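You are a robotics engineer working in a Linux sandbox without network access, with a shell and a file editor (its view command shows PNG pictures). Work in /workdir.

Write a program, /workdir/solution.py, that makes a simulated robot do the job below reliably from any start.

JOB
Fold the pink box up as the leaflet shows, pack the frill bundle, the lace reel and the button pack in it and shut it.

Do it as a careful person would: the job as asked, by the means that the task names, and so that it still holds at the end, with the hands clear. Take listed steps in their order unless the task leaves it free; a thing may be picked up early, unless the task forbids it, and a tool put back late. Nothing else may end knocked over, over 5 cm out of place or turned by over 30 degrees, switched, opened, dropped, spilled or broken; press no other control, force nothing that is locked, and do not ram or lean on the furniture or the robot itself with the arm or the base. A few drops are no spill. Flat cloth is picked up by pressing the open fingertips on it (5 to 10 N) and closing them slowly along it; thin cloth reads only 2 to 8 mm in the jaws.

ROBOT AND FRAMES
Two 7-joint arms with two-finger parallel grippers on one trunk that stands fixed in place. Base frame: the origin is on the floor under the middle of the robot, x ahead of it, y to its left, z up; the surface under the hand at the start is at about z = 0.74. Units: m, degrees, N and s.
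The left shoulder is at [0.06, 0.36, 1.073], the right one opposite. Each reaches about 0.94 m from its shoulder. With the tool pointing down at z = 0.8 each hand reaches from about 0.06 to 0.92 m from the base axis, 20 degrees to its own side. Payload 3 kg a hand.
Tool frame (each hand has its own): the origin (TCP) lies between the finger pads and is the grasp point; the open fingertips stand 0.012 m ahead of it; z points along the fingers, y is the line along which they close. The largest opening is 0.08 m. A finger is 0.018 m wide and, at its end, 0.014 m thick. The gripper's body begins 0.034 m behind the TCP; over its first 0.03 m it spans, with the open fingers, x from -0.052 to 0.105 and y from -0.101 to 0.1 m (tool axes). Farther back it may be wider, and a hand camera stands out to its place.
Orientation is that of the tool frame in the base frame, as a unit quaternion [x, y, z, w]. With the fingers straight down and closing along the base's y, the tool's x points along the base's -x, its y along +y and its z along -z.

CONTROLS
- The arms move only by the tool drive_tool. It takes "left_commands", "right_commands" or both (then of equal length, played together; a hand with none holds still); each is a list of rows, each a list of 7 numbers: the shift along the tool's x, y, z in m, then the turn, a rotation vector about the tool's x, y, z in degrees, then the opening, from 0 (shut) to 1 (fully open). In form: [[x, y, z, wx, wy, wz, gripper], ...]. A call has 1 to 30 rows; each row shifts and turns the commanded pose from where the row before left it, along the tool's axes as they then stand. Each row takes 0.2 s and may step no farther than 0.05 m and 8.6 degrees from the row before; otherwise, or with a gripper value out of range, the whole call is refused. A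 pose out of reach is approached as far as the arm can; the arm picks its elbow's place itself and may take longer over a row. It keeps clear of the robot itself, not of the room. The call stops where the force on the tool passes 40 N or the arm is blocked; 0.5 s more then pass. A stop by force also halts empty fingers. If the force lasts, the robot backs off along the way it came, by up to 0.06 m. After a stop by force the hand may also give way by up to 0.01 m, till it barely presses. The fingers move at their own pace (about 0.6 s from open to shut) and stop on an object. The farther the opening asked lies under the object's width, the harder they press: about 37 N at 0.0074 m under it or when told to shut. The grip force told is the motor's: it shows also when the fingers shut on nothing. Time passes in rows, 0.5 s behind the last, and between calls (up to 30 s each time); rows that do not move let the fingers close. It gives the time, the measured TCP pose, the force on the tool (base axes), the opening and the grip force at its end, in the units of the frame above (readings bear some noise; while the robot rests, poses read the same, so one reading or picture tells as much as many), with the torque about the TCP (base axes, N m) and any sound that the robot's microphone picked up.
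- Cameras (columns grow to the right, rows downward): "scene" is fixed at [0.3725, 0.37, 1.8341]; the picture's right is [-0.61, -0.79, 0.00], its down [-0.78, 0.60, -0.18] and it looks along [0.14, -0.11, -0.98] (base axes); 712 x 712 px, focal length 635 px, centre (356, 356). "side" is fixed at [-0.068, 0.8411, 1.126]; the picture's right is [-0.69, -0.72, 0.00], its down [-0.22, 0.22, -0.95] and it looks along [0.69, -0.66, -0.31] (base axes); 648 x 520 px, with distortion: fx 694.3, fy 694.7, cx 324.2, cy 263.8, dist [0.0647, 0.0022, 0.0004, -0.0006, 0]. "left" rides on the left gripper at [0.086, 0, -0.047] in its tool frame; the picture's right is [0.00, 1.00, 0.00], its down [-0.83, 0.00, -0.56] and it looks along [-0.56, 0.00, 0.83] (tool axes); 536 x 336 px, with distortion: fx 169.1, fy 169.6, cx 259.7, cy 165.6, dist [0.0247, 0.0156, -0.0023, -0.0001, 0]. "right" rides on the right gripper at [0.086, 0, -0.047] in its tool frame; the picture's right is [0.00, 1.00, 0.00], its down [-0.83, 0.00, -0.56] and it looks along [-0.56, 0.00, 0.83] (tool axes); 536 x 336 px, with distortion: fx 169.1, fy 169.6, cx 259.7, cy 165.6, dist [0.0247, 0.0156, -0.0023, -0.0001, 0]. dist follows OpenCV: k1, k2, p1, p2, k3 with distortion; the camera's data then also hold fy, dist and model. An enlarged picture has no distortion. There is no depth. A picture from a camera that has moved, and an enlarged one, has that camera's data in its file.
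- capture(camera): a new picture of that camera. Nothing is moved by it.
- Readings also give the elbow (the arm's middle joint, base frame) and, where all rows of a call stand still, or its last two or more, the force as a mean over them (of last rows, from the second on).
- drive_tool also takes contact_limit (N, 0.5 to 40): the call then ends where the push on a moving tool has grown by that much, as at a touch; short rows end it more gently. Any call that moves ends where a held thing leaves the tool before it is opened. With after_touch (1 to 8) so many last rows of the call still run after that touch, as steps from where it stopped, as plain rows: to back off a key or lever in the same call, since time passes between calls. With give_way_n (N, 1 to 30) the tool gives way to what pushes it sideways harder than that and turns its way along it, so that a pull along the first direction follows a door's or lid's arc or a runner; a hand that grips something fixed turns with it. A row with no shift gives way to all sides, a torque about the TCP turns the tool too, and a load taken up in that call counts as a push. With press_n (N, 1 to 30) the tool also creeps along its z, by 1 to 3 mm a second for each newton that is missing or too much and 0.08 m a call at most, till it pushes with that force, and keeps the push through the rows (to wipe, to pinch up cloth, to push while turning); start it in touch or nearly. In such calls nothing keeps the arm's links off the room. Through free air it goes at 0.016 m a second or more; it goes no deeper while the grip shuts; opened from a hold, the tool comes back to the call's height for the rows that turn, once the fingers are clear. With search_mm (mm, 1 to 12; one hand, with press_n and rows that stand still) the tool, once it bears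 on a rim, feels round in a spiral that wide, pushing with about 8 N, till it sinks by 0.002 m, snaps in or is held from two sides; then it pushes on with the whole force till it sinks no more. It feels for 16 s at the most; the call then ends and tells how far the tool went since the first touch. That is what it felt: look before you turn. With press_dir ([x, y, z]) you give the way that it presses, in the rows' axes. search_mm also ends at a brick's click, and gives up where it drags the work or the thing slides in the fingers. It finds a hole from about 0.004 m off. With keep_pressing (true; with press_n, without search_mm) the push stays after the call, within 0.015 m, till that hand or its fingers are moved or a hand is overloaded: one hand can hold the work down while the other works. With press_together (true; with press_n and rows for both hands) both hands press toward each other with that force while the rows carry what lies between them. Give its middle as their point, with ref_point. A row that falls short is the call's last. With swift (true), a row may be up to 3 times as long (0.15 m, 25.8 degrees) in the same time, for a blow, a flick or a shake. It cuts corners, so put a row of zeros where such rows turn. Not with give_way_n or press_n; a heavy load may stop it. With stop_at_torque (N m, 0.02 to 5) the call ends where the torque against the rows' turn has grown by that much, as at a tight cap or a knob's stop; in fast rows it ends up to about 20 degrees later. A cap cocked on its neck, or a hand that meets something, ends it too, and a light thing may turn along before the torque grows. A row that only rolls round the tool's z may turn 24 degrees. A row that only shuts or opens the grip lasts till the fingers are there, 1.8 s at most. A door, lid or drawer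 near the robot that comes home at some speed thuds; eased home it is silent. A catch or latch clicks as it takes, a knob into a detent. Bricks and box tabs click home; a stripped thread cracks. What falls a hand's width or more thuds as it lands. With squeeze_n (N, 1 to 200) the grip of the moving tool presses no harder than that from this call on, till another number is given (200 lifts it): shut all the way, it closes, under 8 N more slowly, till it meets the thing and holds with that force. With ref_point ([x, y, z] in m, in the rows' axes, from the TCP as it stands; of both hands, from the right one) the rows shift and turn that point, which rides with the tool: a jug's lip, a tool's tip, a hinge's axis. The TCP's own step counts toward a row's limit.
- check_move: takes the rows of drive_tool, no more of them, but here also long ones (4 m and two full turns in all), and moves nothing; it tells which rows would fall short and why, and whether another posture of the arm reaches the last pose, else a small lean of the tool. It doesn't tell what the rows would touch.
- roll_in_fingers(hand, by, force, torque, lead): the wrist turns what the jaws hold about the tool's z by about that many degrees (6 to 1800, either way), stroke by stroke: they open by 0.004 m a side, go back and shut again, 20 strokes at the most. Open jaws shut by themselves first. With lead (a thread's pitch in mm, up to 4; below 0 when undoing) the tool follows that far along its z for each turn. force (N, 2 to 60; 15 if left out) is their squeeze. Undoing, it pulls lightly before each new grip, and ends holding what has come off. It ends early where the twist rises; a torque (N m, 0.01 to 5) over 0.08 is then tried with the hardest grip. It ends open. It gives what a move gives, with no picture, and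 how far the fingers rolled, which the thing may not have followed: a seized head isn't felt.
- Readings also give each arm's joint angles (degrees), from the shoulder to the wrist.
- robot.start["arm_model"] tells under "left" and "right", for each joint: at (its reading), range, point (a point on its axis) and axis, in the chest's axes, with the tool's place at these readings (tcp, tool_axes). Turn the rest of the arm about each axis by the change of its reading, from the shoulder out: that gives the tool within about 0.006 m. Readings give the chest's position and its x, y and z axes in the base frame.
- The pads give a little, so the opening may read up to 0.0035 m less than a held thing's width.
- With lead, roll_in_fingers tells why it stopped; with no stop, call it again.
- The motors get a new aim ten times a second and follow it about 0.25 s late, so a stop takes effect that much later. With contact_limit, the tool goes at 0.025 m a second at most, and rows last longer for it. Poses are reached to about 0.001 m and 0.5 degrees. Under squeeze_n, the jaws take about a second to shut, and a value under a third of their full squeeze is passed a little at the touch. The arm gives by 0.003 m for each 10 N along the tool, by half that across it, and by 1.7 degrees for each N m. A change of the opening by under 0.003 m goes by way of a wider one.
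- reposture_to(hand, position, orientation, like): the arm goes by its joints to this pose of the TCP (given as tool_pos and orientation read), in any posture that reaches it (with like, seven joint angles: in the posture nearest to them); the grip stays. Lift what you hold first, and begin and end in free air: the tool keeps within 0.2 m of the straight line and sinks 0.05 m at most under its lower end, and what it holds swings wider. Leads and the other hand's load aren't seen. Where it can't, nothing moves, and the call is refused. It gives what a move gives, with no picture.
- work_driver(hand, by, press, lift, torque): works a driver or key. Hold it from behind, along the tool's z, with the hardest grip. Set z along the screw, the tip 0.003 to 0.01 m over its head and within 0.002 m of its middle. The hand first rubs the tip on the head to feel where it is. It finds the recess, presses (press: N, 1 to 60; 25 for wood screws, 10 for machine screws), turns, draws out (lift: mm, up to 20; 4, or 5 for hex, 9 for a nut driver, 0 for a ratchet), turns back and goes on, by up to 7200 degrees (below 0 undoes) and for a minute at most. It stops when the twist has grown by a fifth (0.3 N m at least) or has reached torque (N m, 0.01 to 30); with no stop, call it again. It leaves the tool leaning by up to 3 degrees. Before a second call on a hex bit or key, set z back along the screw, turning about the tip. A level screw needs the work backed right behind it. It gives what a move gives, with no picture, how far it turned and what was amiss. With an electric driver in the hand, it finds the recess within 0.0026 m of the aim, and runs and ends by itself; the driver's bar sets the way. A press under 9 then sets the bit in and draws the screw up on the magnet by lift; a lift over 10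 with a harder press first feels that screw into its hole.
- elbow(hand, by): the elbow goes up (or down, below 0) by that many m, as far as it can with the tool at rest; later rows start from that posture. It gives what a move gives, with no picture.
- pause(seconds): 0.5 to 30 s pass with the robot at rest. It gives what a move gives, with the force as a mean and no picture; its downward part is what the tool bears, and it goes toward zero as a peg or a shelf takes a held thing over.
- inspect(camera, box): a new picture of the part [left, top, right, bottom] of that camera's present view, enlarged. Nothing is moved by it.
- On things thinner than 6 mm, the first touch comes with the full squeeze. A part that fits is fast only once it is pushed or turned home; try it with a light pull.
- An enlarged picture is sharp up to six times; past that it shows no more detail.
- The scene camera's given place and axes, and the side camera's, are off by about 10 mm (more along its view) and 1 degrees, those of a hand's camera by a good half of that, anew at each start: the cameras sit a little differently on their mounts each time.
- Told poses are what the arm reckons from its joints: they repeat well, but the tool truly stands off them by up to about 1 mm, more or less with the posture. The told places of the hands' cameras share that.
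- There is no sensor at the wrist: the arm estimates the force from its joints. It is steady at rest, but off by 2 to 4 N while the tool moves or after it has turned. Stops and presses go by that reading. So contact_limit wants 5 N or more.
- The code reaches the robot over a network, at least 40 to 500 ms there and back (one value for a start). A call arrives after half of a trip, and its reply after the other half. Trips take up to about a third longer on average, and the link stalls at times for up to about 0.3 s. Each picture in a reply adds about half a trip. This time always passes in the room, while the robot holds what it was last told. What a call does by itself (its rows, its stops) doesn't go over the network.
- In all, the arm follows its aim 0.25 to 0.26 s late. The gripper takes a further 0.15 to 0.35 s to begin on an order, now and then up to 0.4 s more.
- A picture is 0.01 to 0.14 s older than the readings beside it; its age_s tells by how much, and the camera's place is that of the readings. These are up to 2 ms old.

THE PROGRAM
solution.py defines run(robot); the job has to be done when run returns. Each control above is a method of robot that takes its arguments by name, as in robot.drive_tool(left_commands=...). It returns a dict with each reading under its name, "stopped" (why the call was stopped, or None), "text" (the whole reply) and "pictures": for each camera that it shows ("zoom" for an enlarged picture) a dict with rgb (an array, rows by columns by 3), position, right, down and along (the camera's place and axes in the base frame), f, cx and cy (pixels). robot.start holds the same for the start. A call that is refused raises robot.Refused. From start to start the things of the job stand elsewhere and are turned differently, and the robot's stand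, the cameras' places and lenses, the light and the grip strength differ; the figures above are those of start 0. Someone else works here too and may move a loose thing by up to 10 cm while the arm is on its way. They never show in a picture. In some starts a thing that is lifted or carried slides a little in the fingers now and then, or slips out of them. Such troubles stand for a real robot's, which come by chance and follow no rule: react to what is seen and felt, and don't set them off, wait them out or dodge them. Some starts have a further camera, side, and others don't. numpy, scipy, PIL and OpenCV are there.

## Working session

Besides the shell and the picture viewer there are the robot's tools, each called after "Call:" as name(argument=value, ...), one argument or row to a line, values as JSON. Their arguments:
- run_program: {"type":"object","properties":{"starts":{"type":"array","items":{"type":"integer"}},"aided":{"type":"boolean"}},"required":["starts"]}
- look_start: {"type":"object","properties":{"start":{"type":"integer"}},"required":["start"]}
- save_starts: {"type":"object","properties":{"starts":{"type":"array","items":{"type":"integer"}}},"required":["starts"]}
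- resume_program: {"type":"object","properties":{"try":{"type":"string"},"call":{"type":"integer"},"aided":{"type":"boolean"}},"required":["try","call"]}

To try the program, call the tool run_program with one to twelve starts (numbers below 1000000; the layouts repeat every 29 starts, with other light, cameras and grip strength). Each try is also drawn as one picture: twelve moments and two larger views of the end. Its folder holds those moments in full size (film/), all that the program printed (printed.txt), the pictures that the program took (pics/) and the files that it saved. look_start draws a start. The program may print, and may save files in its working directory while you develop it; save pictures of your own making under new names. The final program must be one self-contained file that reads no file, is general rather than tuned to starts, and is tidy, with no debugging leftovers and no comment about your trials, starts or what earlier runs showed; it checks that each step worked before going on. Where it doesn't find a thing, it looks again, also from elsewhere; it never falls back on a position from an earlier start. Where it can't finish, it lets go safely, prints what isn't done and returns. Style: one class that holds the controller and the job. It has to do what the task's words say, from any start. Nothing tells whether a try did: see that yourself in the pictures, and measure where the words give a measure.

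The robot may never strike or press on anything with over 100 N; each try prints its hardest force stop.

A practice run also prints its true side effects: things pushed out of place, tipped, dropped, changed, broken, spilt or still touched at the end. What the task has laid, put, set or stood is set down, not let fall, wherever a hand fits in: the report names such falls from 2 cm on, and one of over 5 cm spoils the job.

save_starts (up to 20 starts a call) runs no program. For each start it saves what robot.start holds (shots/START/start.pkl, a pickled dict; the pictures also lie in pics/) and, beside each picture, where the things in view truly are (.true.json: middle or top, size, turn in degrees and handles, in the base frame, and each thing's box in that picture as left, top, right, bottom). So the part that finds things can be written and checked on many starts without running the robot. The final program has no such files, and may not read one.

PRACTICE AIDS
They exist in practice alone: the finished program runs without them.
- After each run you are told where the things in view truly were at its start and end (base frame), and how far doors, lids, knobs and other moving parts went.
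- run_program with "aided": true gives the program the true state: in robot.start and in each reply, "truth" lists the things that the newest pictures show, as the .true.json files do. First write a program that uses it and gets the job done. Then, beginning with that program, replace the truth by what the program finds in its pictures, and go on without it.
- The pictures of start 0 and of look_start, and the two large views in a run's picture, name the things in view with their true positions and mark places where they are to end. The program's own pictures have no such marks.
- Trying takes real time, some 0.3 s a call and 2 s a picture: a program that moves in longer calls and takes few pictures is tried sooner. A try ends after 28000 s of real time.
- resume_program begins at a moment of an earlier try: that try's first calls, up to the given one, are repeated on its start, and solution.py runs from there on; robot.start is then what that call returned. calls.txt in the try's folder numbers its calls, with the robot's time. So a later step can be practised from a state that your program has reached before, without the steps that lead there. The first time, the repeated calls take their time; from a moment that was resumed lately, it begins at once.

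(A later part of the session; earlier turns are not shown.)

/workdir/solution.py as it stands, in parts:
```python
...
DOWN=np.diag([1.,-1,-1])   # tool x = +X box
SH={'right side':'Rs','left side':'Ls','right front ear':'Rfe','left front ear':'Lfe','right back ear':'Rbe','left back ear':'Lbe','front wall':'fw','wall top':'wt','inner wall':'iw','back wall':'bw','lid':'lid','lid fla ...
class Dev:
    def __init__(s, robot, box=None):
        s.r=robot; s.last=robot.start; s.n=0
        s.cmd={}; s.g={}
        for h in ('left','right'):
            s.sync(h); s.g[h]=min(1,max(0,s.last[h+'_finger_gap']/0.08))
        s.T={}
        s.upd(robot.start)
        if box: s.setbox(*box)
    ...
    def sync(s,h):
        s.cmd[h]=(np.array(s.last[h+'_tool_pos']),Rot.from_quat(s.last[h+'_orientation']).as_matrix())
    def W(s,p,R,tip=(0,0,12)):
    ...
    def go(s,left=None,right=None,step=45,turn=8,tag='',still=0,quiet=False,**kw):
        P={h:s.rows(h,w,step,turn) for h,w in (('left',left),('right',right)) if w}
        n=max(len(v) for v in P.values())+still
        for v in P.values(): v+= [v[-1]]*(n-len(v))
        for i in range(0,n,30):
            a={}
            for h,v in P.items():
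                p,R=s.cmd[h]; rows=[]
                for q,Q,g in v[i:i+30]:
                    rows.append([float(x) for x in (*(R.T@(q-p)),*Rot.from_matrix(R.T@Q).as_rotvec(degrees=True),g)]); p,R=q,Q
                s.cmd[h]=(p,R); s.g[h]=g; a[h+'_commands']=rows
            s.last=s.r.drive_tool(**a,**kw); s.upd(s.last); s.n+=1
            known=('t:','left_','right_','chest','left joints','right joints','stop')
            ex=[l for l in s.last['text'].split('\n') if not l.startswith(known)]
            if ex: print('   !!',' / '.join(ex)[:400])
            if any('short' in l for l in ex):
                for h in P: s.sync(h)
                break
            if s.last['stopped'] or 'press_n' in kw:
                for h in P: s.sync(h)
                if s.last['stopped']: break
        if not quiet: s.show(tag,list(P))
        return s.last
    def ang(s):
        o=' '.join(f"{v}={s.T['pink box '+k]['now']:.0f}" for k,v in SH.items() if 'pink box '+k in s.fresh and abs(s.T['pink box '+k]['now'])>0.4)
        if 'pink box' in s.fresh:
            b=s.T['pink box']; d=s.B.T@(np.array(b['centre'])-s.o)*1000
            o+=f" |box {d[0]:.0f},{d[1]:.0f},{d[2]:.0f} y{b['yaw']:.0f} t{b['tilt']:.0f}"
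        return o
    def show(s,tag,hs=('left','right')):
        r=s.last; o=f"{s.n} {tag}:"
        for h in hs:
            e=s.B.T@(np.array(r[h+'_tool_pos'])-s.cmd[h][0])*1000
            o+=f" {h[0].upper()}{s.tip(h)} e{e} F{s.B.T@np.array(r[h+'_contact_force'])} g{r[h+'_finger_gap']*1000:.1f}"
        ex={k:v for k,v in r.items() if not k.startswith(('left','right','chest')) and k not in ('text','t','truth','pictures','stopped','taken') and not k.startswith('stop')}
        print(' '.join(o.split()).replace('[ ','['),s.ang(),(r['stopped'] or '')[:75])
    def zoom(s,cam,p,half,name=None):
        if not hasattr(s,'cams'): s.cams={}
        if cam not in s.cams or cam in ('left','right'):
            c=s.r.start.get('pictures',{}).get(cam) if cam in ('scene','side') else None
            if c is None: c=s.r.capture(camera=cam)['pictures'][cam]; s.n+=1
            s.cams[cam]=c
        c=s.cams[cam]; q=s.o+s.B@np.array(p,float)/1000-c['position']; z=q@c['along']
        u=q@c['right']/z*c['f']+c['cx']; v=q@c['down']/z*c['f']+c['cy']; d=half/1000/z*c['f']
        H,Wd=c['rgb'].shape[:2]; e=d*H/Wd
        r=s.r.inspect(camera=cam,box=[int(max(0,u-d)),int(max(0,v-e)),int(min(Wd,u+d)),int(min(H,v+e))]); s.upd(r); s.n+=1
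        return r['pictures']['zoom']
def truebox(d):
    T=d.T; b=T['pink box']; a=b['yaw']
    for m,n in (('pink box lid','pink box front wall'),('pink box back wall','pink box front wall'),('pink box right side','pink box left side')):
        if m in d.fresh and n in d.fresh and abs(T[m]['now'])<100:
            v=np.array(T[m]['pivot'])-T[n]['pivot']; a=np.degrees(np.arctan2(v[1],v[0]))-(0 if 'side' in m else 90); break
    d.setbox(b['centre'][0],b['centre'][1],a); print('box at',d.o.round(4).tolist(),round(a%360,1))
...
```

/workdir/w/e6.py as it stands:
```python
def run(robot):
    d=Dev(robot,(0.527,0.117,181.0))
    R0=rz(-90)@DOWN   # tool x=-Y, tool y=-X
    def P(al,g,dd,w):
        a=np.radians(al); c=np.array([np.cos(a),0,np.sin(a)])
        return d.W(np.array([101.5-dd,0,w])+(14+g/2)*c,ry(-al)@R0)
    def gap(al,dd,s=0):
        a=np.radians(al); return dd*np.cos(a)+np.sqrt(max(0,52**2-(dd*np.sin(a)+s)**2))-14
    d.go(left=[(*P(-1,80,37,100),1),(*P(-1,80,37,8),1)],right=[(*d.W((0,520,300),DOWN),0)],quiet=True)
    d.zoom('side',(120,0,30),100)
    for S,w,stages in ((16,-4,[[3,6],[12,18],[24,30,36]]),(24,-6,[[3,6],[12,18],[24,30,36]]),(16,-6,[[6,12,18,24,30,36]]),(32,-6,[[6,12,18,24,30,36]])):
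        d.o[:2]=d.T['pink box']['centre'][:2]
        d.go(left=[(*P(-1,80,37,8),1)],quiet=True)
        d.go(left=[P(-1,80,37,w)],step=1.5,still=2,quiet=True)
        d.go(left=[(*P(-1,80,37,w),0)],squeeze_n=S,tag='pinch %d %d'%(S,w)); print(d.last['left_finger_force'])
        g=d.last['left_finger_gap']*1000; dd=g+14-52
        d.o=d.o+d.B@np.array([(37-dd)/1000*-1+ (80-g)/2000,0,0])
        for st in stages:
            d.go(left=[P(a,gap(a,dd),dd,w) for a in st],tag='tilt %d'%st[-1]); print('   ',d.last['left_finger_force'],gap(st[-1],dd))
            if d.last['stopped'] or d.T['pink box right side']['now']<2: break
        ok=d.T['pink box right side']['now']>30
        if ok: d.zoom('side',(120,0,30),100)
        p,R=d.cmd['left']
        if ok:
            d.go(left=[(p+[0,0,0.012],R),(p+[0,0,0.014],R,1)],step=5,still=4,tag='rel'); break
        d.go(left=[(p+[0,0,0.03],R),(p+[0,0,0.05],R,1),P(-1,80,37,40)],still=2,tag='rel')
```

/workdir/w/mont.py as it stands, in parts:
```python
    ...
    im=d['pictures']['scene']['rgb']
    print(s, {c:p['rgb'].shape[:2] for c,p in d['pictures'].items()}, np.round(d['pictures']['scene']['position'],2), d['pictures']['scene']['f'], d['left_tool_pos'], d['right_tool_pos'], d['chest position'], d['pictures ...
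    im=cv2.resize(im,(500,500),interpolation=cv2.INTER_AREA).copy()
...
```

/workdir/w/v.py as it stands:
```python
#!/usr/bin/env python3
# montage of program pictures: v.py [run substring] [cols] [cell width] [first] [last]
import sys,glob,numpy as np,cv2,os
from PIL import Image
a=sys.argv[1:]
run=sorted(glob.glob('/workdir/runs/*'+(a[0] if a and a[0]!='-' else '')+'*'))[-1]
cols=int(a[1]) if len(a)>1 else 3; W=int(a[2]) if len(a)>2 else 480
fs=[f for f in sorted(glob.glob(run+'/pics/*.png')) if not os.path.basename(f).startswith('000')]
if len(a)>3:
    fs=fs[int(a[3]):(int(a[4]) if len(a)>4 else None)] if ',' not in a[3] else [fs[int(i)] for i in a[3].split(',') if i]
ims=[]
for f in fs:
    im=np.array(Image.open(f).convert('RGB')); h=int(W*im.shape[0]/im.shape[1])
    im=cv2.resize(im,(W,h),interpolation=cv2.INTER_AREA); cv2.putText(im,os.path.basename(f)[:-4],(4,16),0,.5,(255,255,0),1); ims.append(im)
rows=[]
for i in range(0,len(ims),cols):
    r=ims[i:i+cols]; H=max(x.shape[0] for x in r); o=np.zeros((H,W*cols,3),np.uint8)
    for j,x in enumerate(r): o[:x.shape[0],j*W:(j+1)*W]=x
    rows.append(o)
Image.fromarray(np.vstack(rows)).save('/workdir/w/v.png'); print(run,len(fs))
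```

```bash
cd /workdir
cat > w/lib2.py <<'E'
import numpy as np, pickle
from scipy.spatial.transform import Rotation as Rot
np.set_printoptions(precision=1, suppress=True, linewidth=200)
def sin(a): return np.sin(np.radians(a))
def cos(a): return np.cos(np.radians(a))
def V(*a): return np.array(a,float)
def rot(axis,a): return Rot.from_rotvec(np.array(axis,float)*a,degrees=True).as_matrix()
SH={'right side':'Rs','left side':'Ls','right front ear':'Rfe','left front ear':'Lfe','right back ear':'Rbe','left back ear':'Lbe','front wall':'fw','wall top':'wt','inner wall':'iw','back wall':'bw','lid':'lid','lid flap':'flap','right lid wing':'Rw','left lid wing':'Lw'}
DN=V(0,0,-1); EX=V(1,0,0); EY=V(0,1,0); EZ=V(0,0,1)
class Dev:
    def __init__(s, robot):
        s.r=robot; s.last=robot.start; s.n=0; s.cmd={}; s.g={}; s.T={}; s.fresh=set(); s.cams={}
        if 'left_tool_pos' not in s.last: s.last=robot.pause(seconds=0.5)
        for h in ('left','right'):
            s.sync(h); s.g[h]=s.last[h+'_finger_gap']*1000
            if s.last[h+'_finger_force']>10: s.g[h]=0
        s.upd(s.last); s.arm={'F':'left','L':'right'}
    def upd(s,r):
        t=r.get('truth'); s.fresh=set()
        for th in (t['things'] if isinstance(t,dict) else t or []):
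            s.T[th['name']]=th; s.fresh.add(th['name'])
    def setbox(s,x,y,yaw):
        s.o=V(x,y,0.74); s.yaw=yaw; s.B=rot(EZ,yaw)
    def truebox(s,look=True):
        if look: s.upd(s.r.capture(camera='scene'))
        T=s.T; b=T['pink box']; a=b['yaw']
        for m,n in (('pink box back wall','pink box front wall'),('pink box right side','pink box left side')):
            if m in s.fresh and n in s.fresh:
                v=np.array(T[m]['pivot'])-T[n]['pivot']; a=np.degrees(np.arctan2(v[1],v[0]))-(0 if 'side' in m else 90); break
        s.setbox(b['centre'][0],b['centre'][1],a); print('box at',s.o[:2].round(4).tolist(),round(a%360,1),s.ang())
    def now(s,k): return s.T['pink box '+{v:k for k,v in SH.items()}[k]]['now']
    def sync(s,h):
        s.cmd[h]=(np.array(s.last[h+'_tool_pos']),Rot.from_quat(s.last[h+'_orientation']).as_matrix())
    def P(s,tip,z=DN,x=EX,g=None):
        z=s.B@z; z=z/np.linalg.norm(z); x=s.B@x; x=x-z*(x@z); x/=np.linalg.norm(x)
        return s.o+(s.B@np.array(tip,float)-12*z)/1000, np.column_stack([x,np.cross(z,x),z]), g
    def tip(s,h):
        h=s.arm.get(h,h); p=np.array(s.last[h+'_tool_pos']);R=Rot.from_quat(s.last[h+'_orientation']).as_matrix()
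        return s.B.T@((p-s.o)*1000+12*R[:,2])
    def here(s,a,d=(0,0,0),g=None):
        p,R=s.cmd[s.arm[a]]; return p+s.B@np.array(d,float)/1000,R,g
    def gap(s,a): return s.last[s.arm[a]+'_finger_gap']*1000
    def rows(s,h,wps,step,turn):
        p,R=s.cmd[h]; g=s.g[h]; out=[]
        for q,Q,g2 in wps:
            g=g if g2 is None else g2
            rv=Rot.from_matrix(R.T@Q).as_rotvec(degrees=True)
            n=max(1,int(np.ceil(max(np.linalg.norm(q-p)*1000/step,np.linalg.norm(rv)/turn)-1e-6)))
            out+=[(p+(q-p)*i/n,R@Rot.from_rotvec(rv*i/n,degrees=True).as_matrix(),g) for i in range(1,n+1)]
            p,R=q,Q
        return out
    def go(s,tag='',step=45,turn=8,still=0,F=None,L=None,**kw):
        P={s.arm[a]:s.rows(s.arm[a],w,step,turn) for a,w in (('F',F),('L',L)) if w}
        n=max(len(v) for v in P.values())+still; bad=False
        for v in P.values(): v+= [v[-1]]*(n-len(v))
        for i in range(0,n,30):
            a={}
            for h,v in P.items():
                p,R=s.cmd[h]; rows=[]
                for q,Q,g in v[i:i+30]:
                    rows.append([float(x) for x in (*(R.T@(q-p)),*Rot.from_matrix(R.T@Q).as_rotvec(degrees=True),min(1,max(0,g/80)))]); p,R=q,Q
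                s.cmd[h]=(p,R); s.g[h]=g; a[h+'_commands']=rows
            s.last=s.r.drive_tool(**a,**kw); s.upd(s.last); s.n+=1
            ex=[l for l in s.last['text'].split('\n') if not l.startswith(('t:','left_','right_','chest','left joints','right joints','stop'))]
            if ex: print('   !!',' / '.join(ex)[:300])
            bad=any('short' in l for l in ex) or bool(s.last['stopped'])
            if bad or 'press_n' in kw:
                for h in P: s.sync(h)
                if bad: break
        if tag or bad: s.show(tag,list(P))
        return not bad
    def wait(s,t,tag=''):
        s.last=s.r.pause(seconds=t); s.upd(s.last)
        if tag: s.show(tag,[])
    def ang(s):
        o=' '.join(f"{v}={s.T['pink box '+k]['now']:.0f}" for k,v in SH.items() if 'pink box '+k in s.fresh and abs(s.T['pink box '+k]['now'])>0.9)
        if 'pink box' in s.fresh:
            b=s.T['pink box']; d=s.B.T@(np.array(b['centre'])-s.o)*1000
            o+=f" |{d[0]:.0f},{d[1]:.0f},{d[2]:.0f} y{(b['yaw']-s.yaw+180)%360-180:.0f} t{b['tilt']:.0f}"
        return o
    def show(s,tag,hs=('left','right')):
        r=s.last; o=f"{tag}:"; f=lambda v:','.join('%.0f'%x for x in v).replace('-0,','0,')
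        for h in hs:
            e=s.B.T@(np.array(r[h+'_tool_pos'])-s.cmd[h][0])*1000
            o+=f" {h[0]}({f(s.tip(h))})"+(f" e({f(e)})" if np.abs(e).max()>1.6 else '')+f" F({f(s.B.T@np.array(r[h+'_contact_force']))}) g{r[h+'_finger_gap']*1000:.1f}"
        print(o,s.ang(),(r['stopped'] or '')[:75])
    def zoom(s,cam,p=(0,0,40),half=200):
        if cam not in s.cams or cam in ('left','right'): s.cams[cam]=s.r.start.get('pictures',{}).get(cam) or s.r.capture(camera=cam)['pictures'][cam]
        c=s.cams[cam]; q=s.o+s.B@np.array(p,float)/1000-c['position']; z=q@c['along']
        u=q@c['right']/z*c['f']+c['cx']; v=q@c['down']/z*c['f']+c['cy']; d=half/1000/z*c['f']
        H,Wd=c['rgb'].shape[:2]; e=d*H/Wd
        r=s.r.inspect(camera=cam,box=[int(max(0,u-d)),int(max(0,v-e)),int(min(Wd,u+d)),int(min(H,v+e))]); s.upd(r)
        return r['pictures']['zoom']
CAM={'F':-EY,'L':EY}; END={'F':-1,'L':1}; OTHER={'F':'L','L':'F'}
def corner(th,lean,L,lap):
    """finger's leading corner (out, up) from the hinge for a panel at th, finger leaning out by lean"""
    u=V(cos(th),sin(th)); n=V(sin(th),-cos(th))
    if th+lean<90: return L*u+1.33*n-lap*V(sin(lean),cos(lean))
    return (L-lap)*u+1.33*n
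def squeeze(d,top=80,r0=46):
    def P(s,th,r,dz=0): return d.P((s*(110.5+r*cos(th)),25*s,1+dz+r*sin(th)),g=80)
    def both(seq,tag='',**kw): return d.go(tag,F=[P(-1,*q) for q in seq],L=[P(1,*q) for q in seq],**kw)
    d.go(F=[d.P((-165,-25,150))],L=[d.P((200,100,200))])
    both([(0,58,60),(0,58,10)]); both([(0,58)],step=3); both([(0,r0)],step=1.5)
    both([(a,r0-max(0,a-64)/5) for a in range(8,top+1,8)],'arc'); d.wait(4)
    both([(top-15,48),(top-30,54),(top-45,62),(top-45,75,80)],'rel',step=20)
def side_grip(d,a,s,th=90,r=37,y=None,g=None,dz=0):
    u=V(s*cos(th),0,sin(th)); y=45*END[a] if y is None else y
    return d.P(V(s*101.5,y,1.33+dz)+r*u,-u,CAM[a],g)
def park(d,a,g=None): return d.P((0,260*END[a],200),DN,CAM[a],g)
def grip(d,a,s,th=90,r=37,y=None):
    d.go(**{a:[side_grip(d,a,s,90,110,y,44),side_grip(d,a,s,th,75,y)]})
    d.go(**{a:[side_grip(d,a,s,th,r,y)]},step=15)
    d.go(**{a:[d.here(a,g=0)]})
    if d.gap(a)<1: d.show('MISSED'); raise SystemExit
def let_go(d,a):
    d.go(**{a:[d.here(a,g=30)]}); d.go(**{a:[d.here(a,(0,0,70))]})
def sweep_side(d,a,s,th0,top=163,hold=2):
    def P(th,dz=0):
        lean=np.interp(th,[0,90,160],[22,22,8]); c=corner(th,lean,52,11)+14*V(cos(lean),-sin(lean))
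        return d.P((s*(101.5+c[0]),45*END[a],1.33+c[1]+dz),V(-s*sin(lean),0,-cos(lean)),CAM[a],0)
    p=P(th0); out=lambda p,dx,dz:(p[0]+d.B@V(s*dx,0,dz)/1000,p[1],0)
    d.go(**{a:[out(p,14,100),out(p,14,0)]},step=30)
    d.go('swept',**{a:[P(t) for t in np.linspace(th0,top,int((top-th0)/10)+1)]},step=10)
    d.wait(hold)
    d.go('back',**{a:[P(t) for t in np.linspace(top-15,70,6)]+[P(70,80)]},step=25)
def fold_ear(d,a,s,gap=15,hold=2):
    e=END[a]
    def P(ph,dz=0,r=40):
        u=V(-s*sin(ph),e*cos(ph)); n=V(s*cos(ph),e*sin(ph))
        c=V(s*101.5,e*78.3)+r*u+(1.33+7*abs(n[0])+9*abs(n[1]))*n
        return d.P((c[0]+s*27,c[1],33+dz),DN,CAM[a],40)
    pinch=lambda g,dz=0:d.P((s*(102.8-gap/2),e*40,33+dz),DN,CAM[a],g)
    d.go(**{a:[P(-18,70),P(-18)]},step=30)
    d.go('swept',**{a:[P(p) for p in range(0,136,15)]+[pinch(40)]},step=12)
    d.go('pinch',**{a:[pinch(gap)]}); d.wait(hold)
    d.go(**{a:[pinch(40)]})
    d.go('ear',**{a:[P(p) for p in range(135,70,-15)]+[P(70,70)]},step=20)
E
cat > w/mk.sh <<'E'
#!/bin/sh
cd /workdir; cat w/lib2.py "$@" > solution.py; python3 -m py_compile solution.py
E
cat > w/e10.py <<'E'
def run(robot):
    d=Dev(robot); d.truebox()
    squeeze(d)
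    d.go(F=[park(d,'F')]); d.truebox()
    grip(d,'L',1,52,31)
    d.go('up',L=[side_grip(d,'L',1,t,35) for t in np.linspace(52,90,6)])
    d.setbox(0.47,0.08,180)
    d.go('carry',L=[d.here('L',(0,0,3)),side_grip(d,'L',1,90,35,dz=3),side_grip(d,'L',1,90,35)],step=15,turn=3)
    d.truebox()
    sweep_side(d,'F',-1,32)
    d.truebox(); grip(d,'F',-1)
    d.go(L=[side_grip(d,'L',1,70,35),side_grip(d,'L',1,55,35,g=30)]); d.go(L=[side_grip(d,'L',1,55,80)])
    sweep_side(d,'L',1,45)
    d.zoom('side'); d.truebox()
    fold_ear(d,'L',1)
    let_go(d,'F'); d.go(F=[park(d,'F')]); d.truebox(); grip(d,'L',1)
    fold_ear(d,'F',-1)
    d.go(F=[park(d,'F')]); let_go(d,'L'); d.truebox(); grip(d,'L',-1)
    fold_ear(d,'F',1)
    let_go(d,'L'); d.go(L=[park(d,'L')]); d.truebox(); grip(d,'F',1)
    fold_ear(d,'L',-1)
    let_go(d,'F'); d.go(F=[park(d,'F')],L=[park(d,'L')]); d.truebox()
    d.zoom('side')
E
w/mk.sh w/e10.py
```

```text
(no output)
```

Call:
run_program(
  starts=[12],
  aided=true,
)

```text
start 12: the program ran to its end; ended at 147 s after 71 calls; force stops 4, the hardest at 40 N; side effects: none; picture: runs/019_start12/film.png
truly, at the start (base frame, m): pink box middle [0.527, 0.117, 0.741], turned -179.0 degrees; frill bundle middle [0.369, 0.333, 0.75], turned -104.0 degrees; pink box inside top [0.527, 0.115, 0.743], turned -179.0 degrees; lace reel middle [0.513, -0.315, 0.75], turned 19.0 degrees; button pack middle [0.411, -0.267, 0.75], turned -13.0 degrees; pink box lid flap middle [0.533, -0.193, 0.741], turned to 0.0 degrees (shut 90.0, open 0.0); pink box inner wall middle [0.524, 0.284, 0.741], turned to -0.0 degrees (shut 90.0, open 0.0); pink box wall top middle [0.524, 0.255, 0.741], turned to -0.0 degrees (shut 90.0, open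 0.0); pink box front wall middle [0.525, 0.225, 0.741], turned to -0.0 degrees (shut 90.0, open 0.0); pink box lid middle [0.531, -0.094, 0.741], turned to 0.0 degrees (shut 90.0, open 0.0); pink box left lid wing middle [0.649, -0.095, 0.741], turned to 0.0 degrees (shut 90.0, open 0.0); pink box right front ear middle [0.397, 0.222, 0.741], turned to -0.0 degrees (shut 90.0, open 0.0); pink box left front ear middle [0.653, 0.227, 0.741], turned to -0.0 degrees (shut 90.0, open 0.0); pink box right lid wing middle [0.414, -0.1, 0.741], turned to 0.0 degrees (shut 90.0, open 0.0); pink box back wall middle [0.529, 0.009, 0.741], turned to -0.0 degrees (shut 90.0, open 0.0); pink box left back ear middle [0.657, 0.012, 0.741], turned to 0.0 degrees (shut 90.0, open 0.0)
truly, at the end (base frame, m): pink box middle [0.501, 0.103, 0.742], turned 179.0 degrees; frill bundle middle [0.369, 0.333, 0.75], turned -104.0 degrees; pink box inside top [0.501, 0.101, 0.743], turned 179.0 degrees; lace reel middle [0.513, -0.315, 0.75], turned 19.0 degrees; button pack middle [0.407, -0.276, 0.75], turned -4.0 degrees; pink box right front ear middle [0.416, 0.205, 0.77], turned to 38.2 degrees (shut 90.0, open 0.0); pink box right side middle [0.396, 0.104, 0.768], turned to 82.9 degrees (shut 90.0, open 0.0); pink box front wall middle [0.502, 0.211, 0.742], turned to 0.4 degrees (shut 90.0, open 0.0); pink box wall top middle [0.503, 0.241, 0.742], turned to 0.7 degrees (shut 90.0, open 0.0); pink box inner wall middle [0.503, 0.27, 0.743], turned to 0.5 degrees (shut 90.0, open 0.0); pink box left front ear middle [0.578, 0.178, 0.772], turned to 93.7 degrees (shut 90.0, open 0.0); pink box right back ear middle [0.403, -0.002, 0.769], turned to 16.8 degrees (shut 90.0, open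 0.0); pink box left side middle [0.606, 0.101, 0.768], turned to 81.9 degrees (shut 90.0, open 0.0); pink box back wall middle [0.499, -0.006, 0.742], turned to -0.2 degrees (shut 90.0, open 0.0); pink box lid middle [0.498, -0.109, 0.741], turned to 0.1 degrees (shut 90.0, open 0.0); pink box lid flap middle [0.496, -0.207, 0.742], turned to 0.4 degrees (shut 90.0, open 0.0)
truly, parts that move: pink box lid flap turns from 90 (shut) to 0 (open) degrees: 0 at the start, 0 to 0.4 on the way, 0.4 at the end; pink box inner wall turns from 90 (shut) to 0 (open) degrees: -0 at the start, -0 to 0.5 on the way, 0.5 at the end; pink box wall top turns from 90 (shut) to 0 (open) degrees: -0 at the start, -0 to 0.8 on the way, 0.7 at the end; pink box front wall turns from 90 (shut) to 0 (open) degrees: -0 at the start, -0 to 3.4 on the way, 0.4 at the end; pink box lid turns from 90 (shut) to 0 (open) degrees: 0 at the start, -0.1 to 10.7 on the way, 0.1 at the end; pink box left lid wing turns from 90 (shut) to 0 (open) degrees: 0 at the start, 0 to 0.8 on the way, 0.8 at the end; pink box right front ear turns from 90 (shut) to 0 (open) degrees: -0 at the start, -27.1 to 75.4 on the way, 38.2 at the end; pink box left front ear turns from 90 (shut) to 0 (open) degrees: -0 at the start, -22.2 to 164.5 on the way, 93.7 at the end
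 F(-2,4,1) g2.6 Rs=89 Ls=43 |-1,-0,3 y0 t1 
box at [0.471, 0.08] 180.0 Rs=89 Ls=43 |0,0,3 y0 t1
: l(-169,-43,59) F(1,1,-0) g0.0 Rs=88 Ls=43 |0,0,3 y0 t1 stopped in row 14 (left hand): the force on the tool passed its limit at 40
swept: l(-83,-46,25) e(-6,-1,12) F(-9,0,21) g0.0 Rs=90 Ls=140 Lfe=-5 Lbe=-5 |2,-0,2 y0 t0 
back: l(-129,-46,114) F(0,3,1) g0.0 Rs=88 Ls=82 Lfe=-8 Lbe=-8 |0,0,3 y0 t1 
box at [0.471, 0.08] 180.4 Rs=88 Ls=82 Lfe=-8 Lbe=-8 |0,0,3 y-0 t1
swept: r(79,44,23) e(3,-1,10) F(11,12,25) g0.0 Rs=142 Ls=92 Rfe=-6 Lfe=-8 Rbe=-7 Lbe=-8 |-3,-1,1 y1 t0 
back: r(130,45,113) F(-3,5,-2) g0.0 Rs=82 Ls=90 Rfe=-10 Lfe=-8 Rbe=-10 Lbe=-8 |0,1,2 y-0 t0 
box at [0.471, 0.079] 180.4 Rs=82 Ls=90 Rfe=-10 Lfe=-8 Rbe=-10 Lbe=-8 |0,0,2 y-0 t0
swept: r(95,85,35) F(9,13,11) g39.5 Rs=113 Ls=97 Lfe=-8 Rbe=33 Lbe=-8 fw=3 bw=-14 lid=10 |-16,-20,6 y-3 t3 stopped in row 12 (right hand): the force on the tool passed its limit at 4
pinch: r(97,43,34) e(1,3,1) F(14,26,15) g12.7 Rs=113 Ls=104 Lfe=-8 Rbe=34 Lbe=-8 fw=3 bw=-14 lid=11 |-18,-44,6 y-15 t3 
: r(103,44,35) F(7,15,8) g38.2 Rs=109 Ls=99 Lfe=-8 Rbe=37 Lbe=-8 fw=3 bw=-13 lid=10 |-22,-47,6 y-12 t3 stopped in row 1 (right hand): the force on the tool passed its limit at 40
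ear: r(91,100,102) e(-5,-3,-1) F(-4,4,-1) g39.8 Rs=83 Ls=94 Lfe=-8 Rbe=17 Lbe=-8 fw=2 bw=-4 |-20,-26,5 y-1 t2 
box at [0.491, 0.105] 178.6 Rs=83 Rfe=-10 Rbe=17 Lbe=-8 bw=-2 |0,0,2 y0 t1
swept: l(-113,-61,36) e(-17,-21,3) F(0,0,-0) g40.3 Rs=90 Ls=76 Rfe=-10 Lfe=141 Rbe=17 Lbe=-8 bw=-1 |-4,1,2 y-1 t0 
pinch: l(-114,-61,36) e(-18,-21,3) F(-1,0,0) g15.3 Rs=90 Ls=76 Rfe=-10 Lfe=164 Rbe=17 Lbe=-8 bw=-1 |-4,1,2 y-1 t0 
ear: l(-110,-124,106) e(-14,-20,3) F(-1,2,-2) g40.3 Rs=90 Ls=75 Rfe=-10 Lfe=94 Rbe=17 bw=-1 lid=1 |-4,-0,2 y0 t0 
box at [0.495, 0.105] 178.9 Rs=83 Ls=75 Rfe=-10 Lfe=94 Rbe=17 bw=-1 lid=1 |0,0,2 y0 t0
swept: l(77,-67,24) e(-17,-27,-9) F(0,-4,2) g40.8 Rs=82 Ls=90 Rfe=73 Lfe=94 Rbe=17 Lbe=-8 |-1,14,2 y7 t0 
pinch: l(80,-68,23) e(-14,-27,-11) F(8,-6,0) g17.9 Rs=88 Ls=93 Rfe=53 Lfe=94 Lbe=-8 bw=-1 |-5,23,3 y10 t1 
ear: l(79,-129,94) e(-15,-25,-9) F(-1,1,-1) g40.0 Rs=82 Ls=90 Rfe=38 Lfe=94 Lbe=-8 |-4,2,2 y1 t0 
box at [0.499, 0.103] 179.7 Rs=82 Ls=82 Rfe=38 Lfe=94 |0,0,2 y0 t0
: l(84,-71,56) F(2,1,3) g44.2 Rs=84 Ls=82 Rfe=38 Lfe=94 Rbe=17 |0,0,1 y0 t0 stopped in row 3 (left hand): the force on the tool passed its limit at 40 
MISSED: l(84,-71,56) F(1,1,-1) g0.0 r(2,255,198) e(-6,-3,-2) F(-4,3,0) g30.2 Rs=83 Ls=82 Rfe=38 Lfe=94 Rbe=17 |-2,-0,2 y-1 t0
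```

```bash
cd /workdir; head -8 runs/019_start12/printed.txt; python3 w/v.py - 2 500; sed -n 1,200p runs/019_start12/calls.txt | cut -c1-110 | sed -n '12,22p'
```

```text
box at [0.527, 0.117] 181.4  |0,0,1 y-0 t0
arc: l(-123,-27,53) e(-5,-2,10) F(-6,-5,15) g80.1 r(119,24,53) e(1,-1,10) F(8,10,22) g80.1 Rs=80 Ls=78 |-1,-1,1 y1 t0 
rel: l(-172,-25,124) F(0,0,0) g80.1 r(172,25,124) F(-1,3,0) g80.1 Rs=44 Ls=43 |-1,-1,1 y1 t0 
box at [0.528, 0.118] 181.4 Rs=44 Ls=43 |0,0,1 y1 t0
up: r(101,45,36) F(-2,4,1) g2.6 Rs=88 Ls=43 |-1,1,3 y1 t1 
carry: r(101,45,36) F(-2,4,1) g2.6 Rs=89 Ls=43 |-1,-0,3 y0 t1 
box at [0.471, 0.08] 180.0 Rs=89 Ls=43 |0,0,3 y0 t1
: l(-169,-43,59) F(1,1,-0) g0.0 Rs=88 Ls=43 |0,0,3 y0 t1 stopped in row 14 (left hand): the force on the tool passed its limit at 40
/workdir/runs/019_start12 9
12 29.1 s drive_tool
13 30.7 s drive_tool
14 32.9 s drive_tool
15 35.1 s drive_tool
16 35.5 s capture
17 39.3 s drive_tool
18 43.8 s drive_tool
19 46.7 s pause
20 49.5 s drive_tool
21 50.0 s capture
22 52.0 s drive_tool
```

View /workdir/runs/019_start12/film.png

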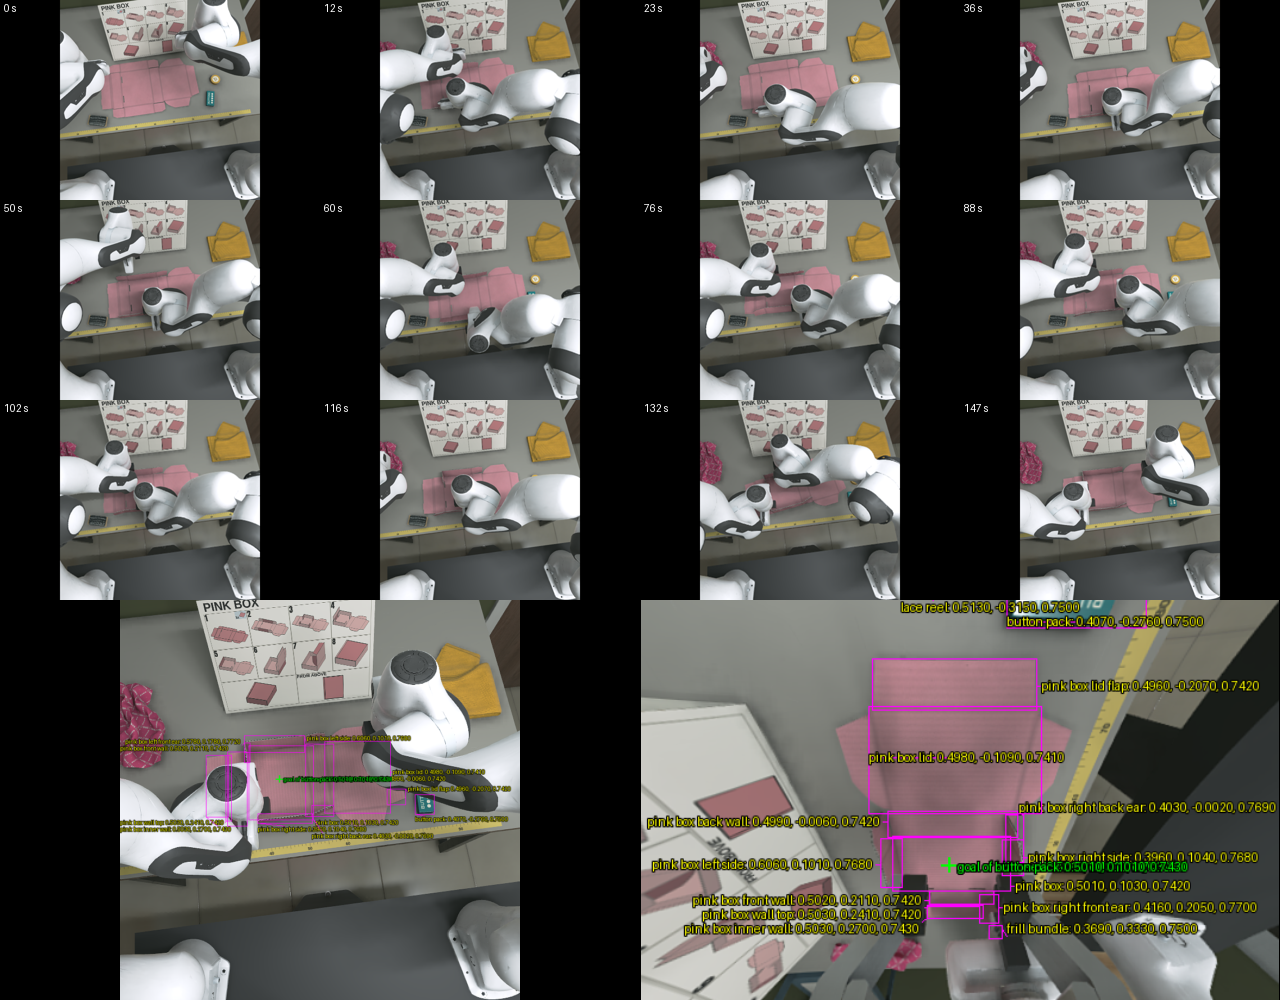

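```bash
cd /workdir
python3 - <<'E'
s=open('w/lib2.py').read()
s=s.replace("for h in P: s.sync(h)\n                if bad","for h in (('left','right') if s.last['stopped'] else P): s.sync(h)\n                if bad")
s=s[:s.index('def side_grip')]
s+='''def side_grip(d,a,s,th=90,r=37,y=None,g=None,dz=0,lean=0):
    u=V(s*cos(th),0,sin(th)); y=50*END[a] if y is None else y; z=-u*cos(lean)-END[a]*EY*sin(lean)
    return d.P(V(s*101.5,y,1.33+dz)+r*u,z,CAM[a],g)
def park(d,a,g=None): return d.P((0,260*END[a],200),DN,CAM[a],g)
def grip(d,a,s,th=90,r=37,y=None,lean=0):
    d.go(**{a:[side_grip(d,a,s,90,110,y,44,lean=lean),side_grip(d,a,s,th,70,y,lean=lean)]})
    d.go(**{a:[side_grip(d,a,s,th,r,y,lean=lean)]},step=15)
    d.go(**{a:[d.here(a,g=0)]})
    if d.gap(a)<1: d.show('MISSED'); raise SystemExit
def let_go(d,a):
    d.go(**{a:[d.here(a,g=30)]}); d.go(**{a:[d.here(a,(0,0,70))]})
def turn_side(d,a,s,t0,t1,r,y=None,tag=''):
    d.go(tag,**{a:[side_grip(d,a,s,t,r,y) for t in np.linspace(t0,t1,int(abs(t1-t0)/7)+2)]})
def fold_ear(d,a,s,top=145,hold=4,sig=85):
    e=END[a]; lean=8
    def P(ph,dz=0,r=40):
        u=V(-s*sin(ph),e*cos(ph)); n=V(s*cos(ph),e*sin(ph))
        c=V(s*(101.5+38*cos(sig)),e*78.3)+r*u+(1.33+14*abs(n[0])+9*abs(n[1]))*n
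        return d.P((c[0],c[1],35+dz),DN-e*EY*sin(lean),CAM[a],0)
    d.go(**{a:[P(-12,70),P(-12)]},step=30)
    d.go('swept',**{a:[P(p) for p in np.linspace(0,top,11)]},step=12); d.wait(hold)
    d.go('ear',**{a:[P(p) for p in np.linspace(top-15,65,5)]+[P(65,70)]},step=20)
def sides(d):
    squeeze(d)
    d.go(F=[park(d,'F')]); d.truebox()
    grip(d,'L',1,54,31,0)
    turn_side(d,'L',1,54,90,35,0)
    d.go(L=[d.here('L',g=8)]); d.go(L=[side_grip(d,'L',1,85,39,0)]); d.go('regrip',L=[d.here('L',g=0)])
    turn_side(d,'L',1,85,132,39,0,'over'); d.wait(10); turn_side(d,'L',1,132,85,39,0)
    d.setbox(0.47,0.08,180)
    d.go('carry',L=[d.here('L',(0,0,3)),side_grip(d,'L',1,85,39,0,dz=3),side_grip(d,'L',1,85,39,0)],step=15,turn=3)
    d.truebox()
    grip(d,'F',-1,54,39,0)
    let_go(d,'L'); d.go(L=[park(d,'L')])
    turn_side(d,'F',-1,54,132,39,0,'over'); d.wait(10); turn_side(d,'F',-1,132,80,39,0)
    let_go(d,'F')
def ears(d):
    for s in (-1,1):
        for a in 'LF':
            h=OTHER[a]
            d.go(**{a:[d.P((s*100,160*END[a],130),DN,CAM[a])]}); d.truebox()
            grip(d,h,s,85,36,lean=15)
            fold_ear(d,a,s)
            let_go(d,h)
    d.go(F=[park(d,'F')],L=[park(d,'L')]); d.truebox()
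'''
open('w/lib2.py','w').write(s)
E
cat > w/e10.py <<'E'
def run(robot):
    d=Dev(robot); d.truebox()
    sides(d); ears(d); d.zoom('side'); d.zoom('scene')
E
w/mk.sh w/e10.py
```

```text
(no output)
```

Call:
run_program(
  starts=[12],
  aided=true,
)

```text
start 12: the program ran to its end; ended at 189 s after 81 calls; force stops 1, the hardest at 40 N; side effects: none; picture: runs/020_start12/film.png
truly, at the start (base frame, m): pink box middle [0.527, 0.117, 0.741], turned -179.0 degrees; frill bundle middle [0.369, 0.333, 0.75], turned -104.0 degrees; pink box inside top [0.527, 0.115, 0.743], turned -179.0 degrees; lace reel middle [0.513, -0.315, 0.75], turned 19.0 degrees; button pack middle [0.411, -0.267, 0.75], turned -13.0 degrees; pink box lid flap middle [0.533, -0.193, 0.741], turned to 0.0 degrees (shut 90.0, open 0.0); pink box inner wall middle [0.524, 0.284, 0.741], turned to -0.0 degrees (shut 90.0, open 0.0); pink box wall top middle [0.524, 0.255, 0.741], turned to -0.0 degrees (shut 90.0, open 0.0); pink box front wall middle [0.525, 0.225, 0.741], turned to -0.0 degrees (shut 90.0, open 0.0); pink box lid middle [0.531, -0.094, 0.741], turned to 0.0 degrees (shut 90.0, open 0.0); pink box left lid wing middle [0.649, -0.095, 0.741], turned to 0.0 degrees (shut 90.0, open 0.0); pink box right front ear middle [0.397, 0.222, 0.741], turned to -0.0 degrees (shut 90.0, open 0.0); pink box left front ear middle [0.653, 0.227, 0.741], turned to -0.0 degrees (shut 90.0, open 0.0); pink box right lid wing middle [0.414, -0.1, 0.741], turned to 0.0 degrees (shut 90.0, open 0.0); pink box back wall middle [0.529, 0.009, 0.741], turned to -0.0 degrees (shut 90.0, open 0.0); pink box left back ear middle [0.657, 0.012, 0.741], turned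 to 0.0 degrees (shut 90.0, open 0.0)
truly, at the end (base frame, m): pink box middle [0.47, 0.083, 0.741], turned 180.0 degrees; frill bundle middle [0.369, 0.333, 0.75], turned -104.0 degrees; pink box inside top [0.47, 0.082, 0.743], turned 180.0 degrees; lace reel middle [0.513, -0.315, 0.75], turned 19.0 degrees; button pack middle [0.408, -0.274, 0.75], turned -5.0 degrees; pink box lid middle [0.47, -0.128, 0.741], turned to -0.0 degrees (shut 90.0, open 0.0); pink box lid flap middle [0.47, -0.226, 0.742], turned to 0.0 degrees (shut 90.0, open 0.0); pink box inner wall middle [0.471, 0.251, 0.742], turned to -0.0 degrees (shut 90.0, open 0.0); pink box left lid wing middle [0.587, -0.132, 0.742], turned to 1.3 degrees (shut 90.0, open 0.0); pink box wall top middle [0.471, 0.222, 0.742], turned to -0.0 degrees (shut 90.0, open 0.0); pink box right lid wing middle [0.352, -0.131, 0.742], turned to 0.4 degrees (shut 90.0, open 0.0); pink box back wall middle [0.47, -0.025, 0.741], turned to 0.0 degrees (shut 90.0, open 0.0); pink box front wall middle [0.471, 0.192, 0.742], turned to 0.1 degrees (shut 90.0, open 0.0); pink box left back ear middle [0.549, 0.002, 0.774], turned to 83.8 degrees (shut 90.0, open 0.0); pink box right back ear middle [0.391, 0.002, 0.774], turned to 83.7 degrees (shut 90.0, open 0.0); pink box right front ear middle [0.391, 0.166, 0.774], turned to 82.5 degrees (shut 90.0, open 0.0)
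truly, parts that move: pink box lid flap turns from 90 (shut) to 0 (open) degrees: 0 at the start, 0 to 0 on the way, 0 at the end; pink box inner wall turns from 90 (shut) to 0 (open) degrees: -0 at the start, -0 to -0 on the way, -0 at the end; pink box wall top turns from 90 (shut) to 0 (open) degrees: -0 at the start, -0 to -0 on the way, -0 at the end; pink box front wall turns from 90 (shut) to 0 (open) degrees: -0 at the start, -0 to 0.5 on the way, 0.1 at the end; pink box lid turns from 90 (shut) to 0 (open) degrees: 0 at the start, 0 to 0.2 on the way, -0 at the end; pink box left lid wing turns from 90 (shut) to 0 (open) degrees: 0 at the start, 0 to 1.4 on the way, 1.3 at the end; pink box right front ear turns from 90 (shut) to 0 (open) degrees: -0 at the start, -0.1 to 142.6 on the way, 82.5 at the end; pink box left front ear turns from 90 (shut) to 0 (open) degrees: -0 at the start, -0.1 to 141.6 on the way, 81.8 at the end
box at [0.527, 0.117] 181.4  |0,0,1 y-0 t0
arc: l(-123,-27,53) e(-5,-2,10) F(-6,-4,16) g80.1 r(119,25,53) e(1,0,10) F(8,10,22) g80.1 Rs=79 Ls=77 |-1,-1,1 y1 t0 
rel: l(-172,-25,125) F(0,0,-0) g80.1 r(172,25,124) F(-1,3,-0) g80.1 Rs=44 Ls=43 |-1,0,1 y1 t0 
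box at [0.528, 0.117] 181.8 Rs=44 Ls=43 |0,0,1 y0 t0
regrip: r(105,0,40) F(-2,6,-0) g2.6 Rs=82 Ls=42 |-0,-1,6 y0 t2 
over: r(74,0,31) F(-4,5,5) g2.6 Rs=129 Ls=42 |-9,-1,5 y0 t2 
carry: r(104,0,40) F(-2,3,0) g2.6 Rs=82 Ls=42 |0,-2,6 y0 t2 
box at [0.47, 0.082] 180.0 Rs=83 Ls=42 |0,0,6 y0 t2
over: l(-74,1,31) e(2,1,0) F(-1,2,1) g2.1 Rs=75 Ls=131 |2,1,2 y0 t0 
box at [0.469, 0.083] 180.0 Ls=78 Lw=1 |0,0,2 y0 t0
swept: r(-68,57,36) F(-2,6,2) g0.0 Rs=75 Ls=85 Lbe=145 Lw=1 |1,-1,2 y0 t0 
ear: r(-76,110,105) F(-2,4,-1) g0.0 Rs=75 Ls=84 Lbe=84 Lw=1 |1,-1,2 y0 t0 
box at [0.468, 0.084] 180.0 Rs=75 Ls=78 Lbe=84 Lw=1 |0,0,1 y0 t0
swept: l(-66,-56,35) F(-1,-1,0) g0.0 Rs=75 Ls=86 Lfe=142 Lbe=84 Lw=1 |-1,1,1 y0 t0 
ear: l(-74,-109,105) F(-1,1,-1) g0.0 Rs=75 Ls=86 Lfe=82 Lbe=84 Lw=1 |-1,0,1 y0 t0 
box at [0.469, 0.084] 180.0 Rs=75 Ls=78 Lfe=82 |0,0,1 y0 t0
: l(105,-50,39) F(-2,2,0) g2.3 Rs=84 Ls=78 Lfe=82 |-1,-1,2 y0 t0 stopped in row 1 (left hand): the force on the tool passed its limit at 40 
swept: r(66,56,35) F(-5,7,0) g0.0 Rs=84 Ls=78 Rbe=144 Lbe=84 |-1,-1,2 y1 t0 
ear: r(75,110,104) F(-2,5,-1) g0.0 Rs=84 Lfe=82 Rbe=84 Lbe=84 |-1,-1,2 y0 t0 
box at [0.47, 0.085] 180.0 Rs=76 Lfe=82 Rbe=84 Lbe=84 |0,0,1 y0 t0
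swept: l(66,-57,35) F(-2,0,-2) g0.0 Rs=84 Ls=78 Rfe=143 Lfe=82 Rbe=84 Lbe=84 |-1,2,2 y0 t0 
ear: l(75,-110,105) F(-1,2,0) g0.0 Rs=84 Rfe=82 Lfe=82 Rbe=84 Lbe=84 |-1,2,1 y0 t0 
box at [0.47, 0.083] 179.6 Rfe=82 Rbe=84 Lbe=84 Lw=1 |0,0,1 y0 t0
```

```bash
cd /workdir; tail -4 runs/020_start12/calls.txt; ls runs/020_start12/pics | grep png | tail -3; cat > w/v.py <<'E'
import sys,glob,os
from PIL import Image,ImageDraw
a=sys.argv[1:]+[None]*5
run=sorted(glob.glob('/workdir/runs/*'))[-1] if a[0] in (None,'-') else glob.glob('/workdir/runs/%s*'%a[0])[0]
cols=int(a[1] or 2); W=int(a[2] or 500)
fs=sorted(glob.glob(run+'/pics/*.png'))
if not os.environ.get('ALL'): fs=[f for f in fs if 'zoom' in f]
fs=fs[int(a[3] or 0):int(a[4]) if a[4] else None]
ims=[Image.open(f).convert('RGB') for f in fs]; ims=[i.resize((W,i.height*W//i.width)) for i in ims]
rows=[ims[i:i+cols] for i in range(0,len(ims),cols)]
M=Image.new('RGB',(W*min(cols,len(ims)),sum(max(i.height for i in r) for r in rows))); y=0;k=0
for r in rows:
    for j,i in enumerate(r):
        M.paste(i,(j*W,y)); ImageDraw.Draw(M).text((j*W+3,y+2),os.path.basename(fs[k])[:-4],fill=(255,255,0)); k+=1
    y+=max(i.height for i in r)
M.save('/workdir/w/v.png'); print(run,len(fs))
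E
python3 w/v.py - 2 500
```

```text
78 186.9 s drive_tool
79 187.3 s capture
80 187.9 s inspect
81 188.4 s inspect
100_scene.png
101_zoom.png
102_zoom.png
/workdir/runs/020_start12 2
```

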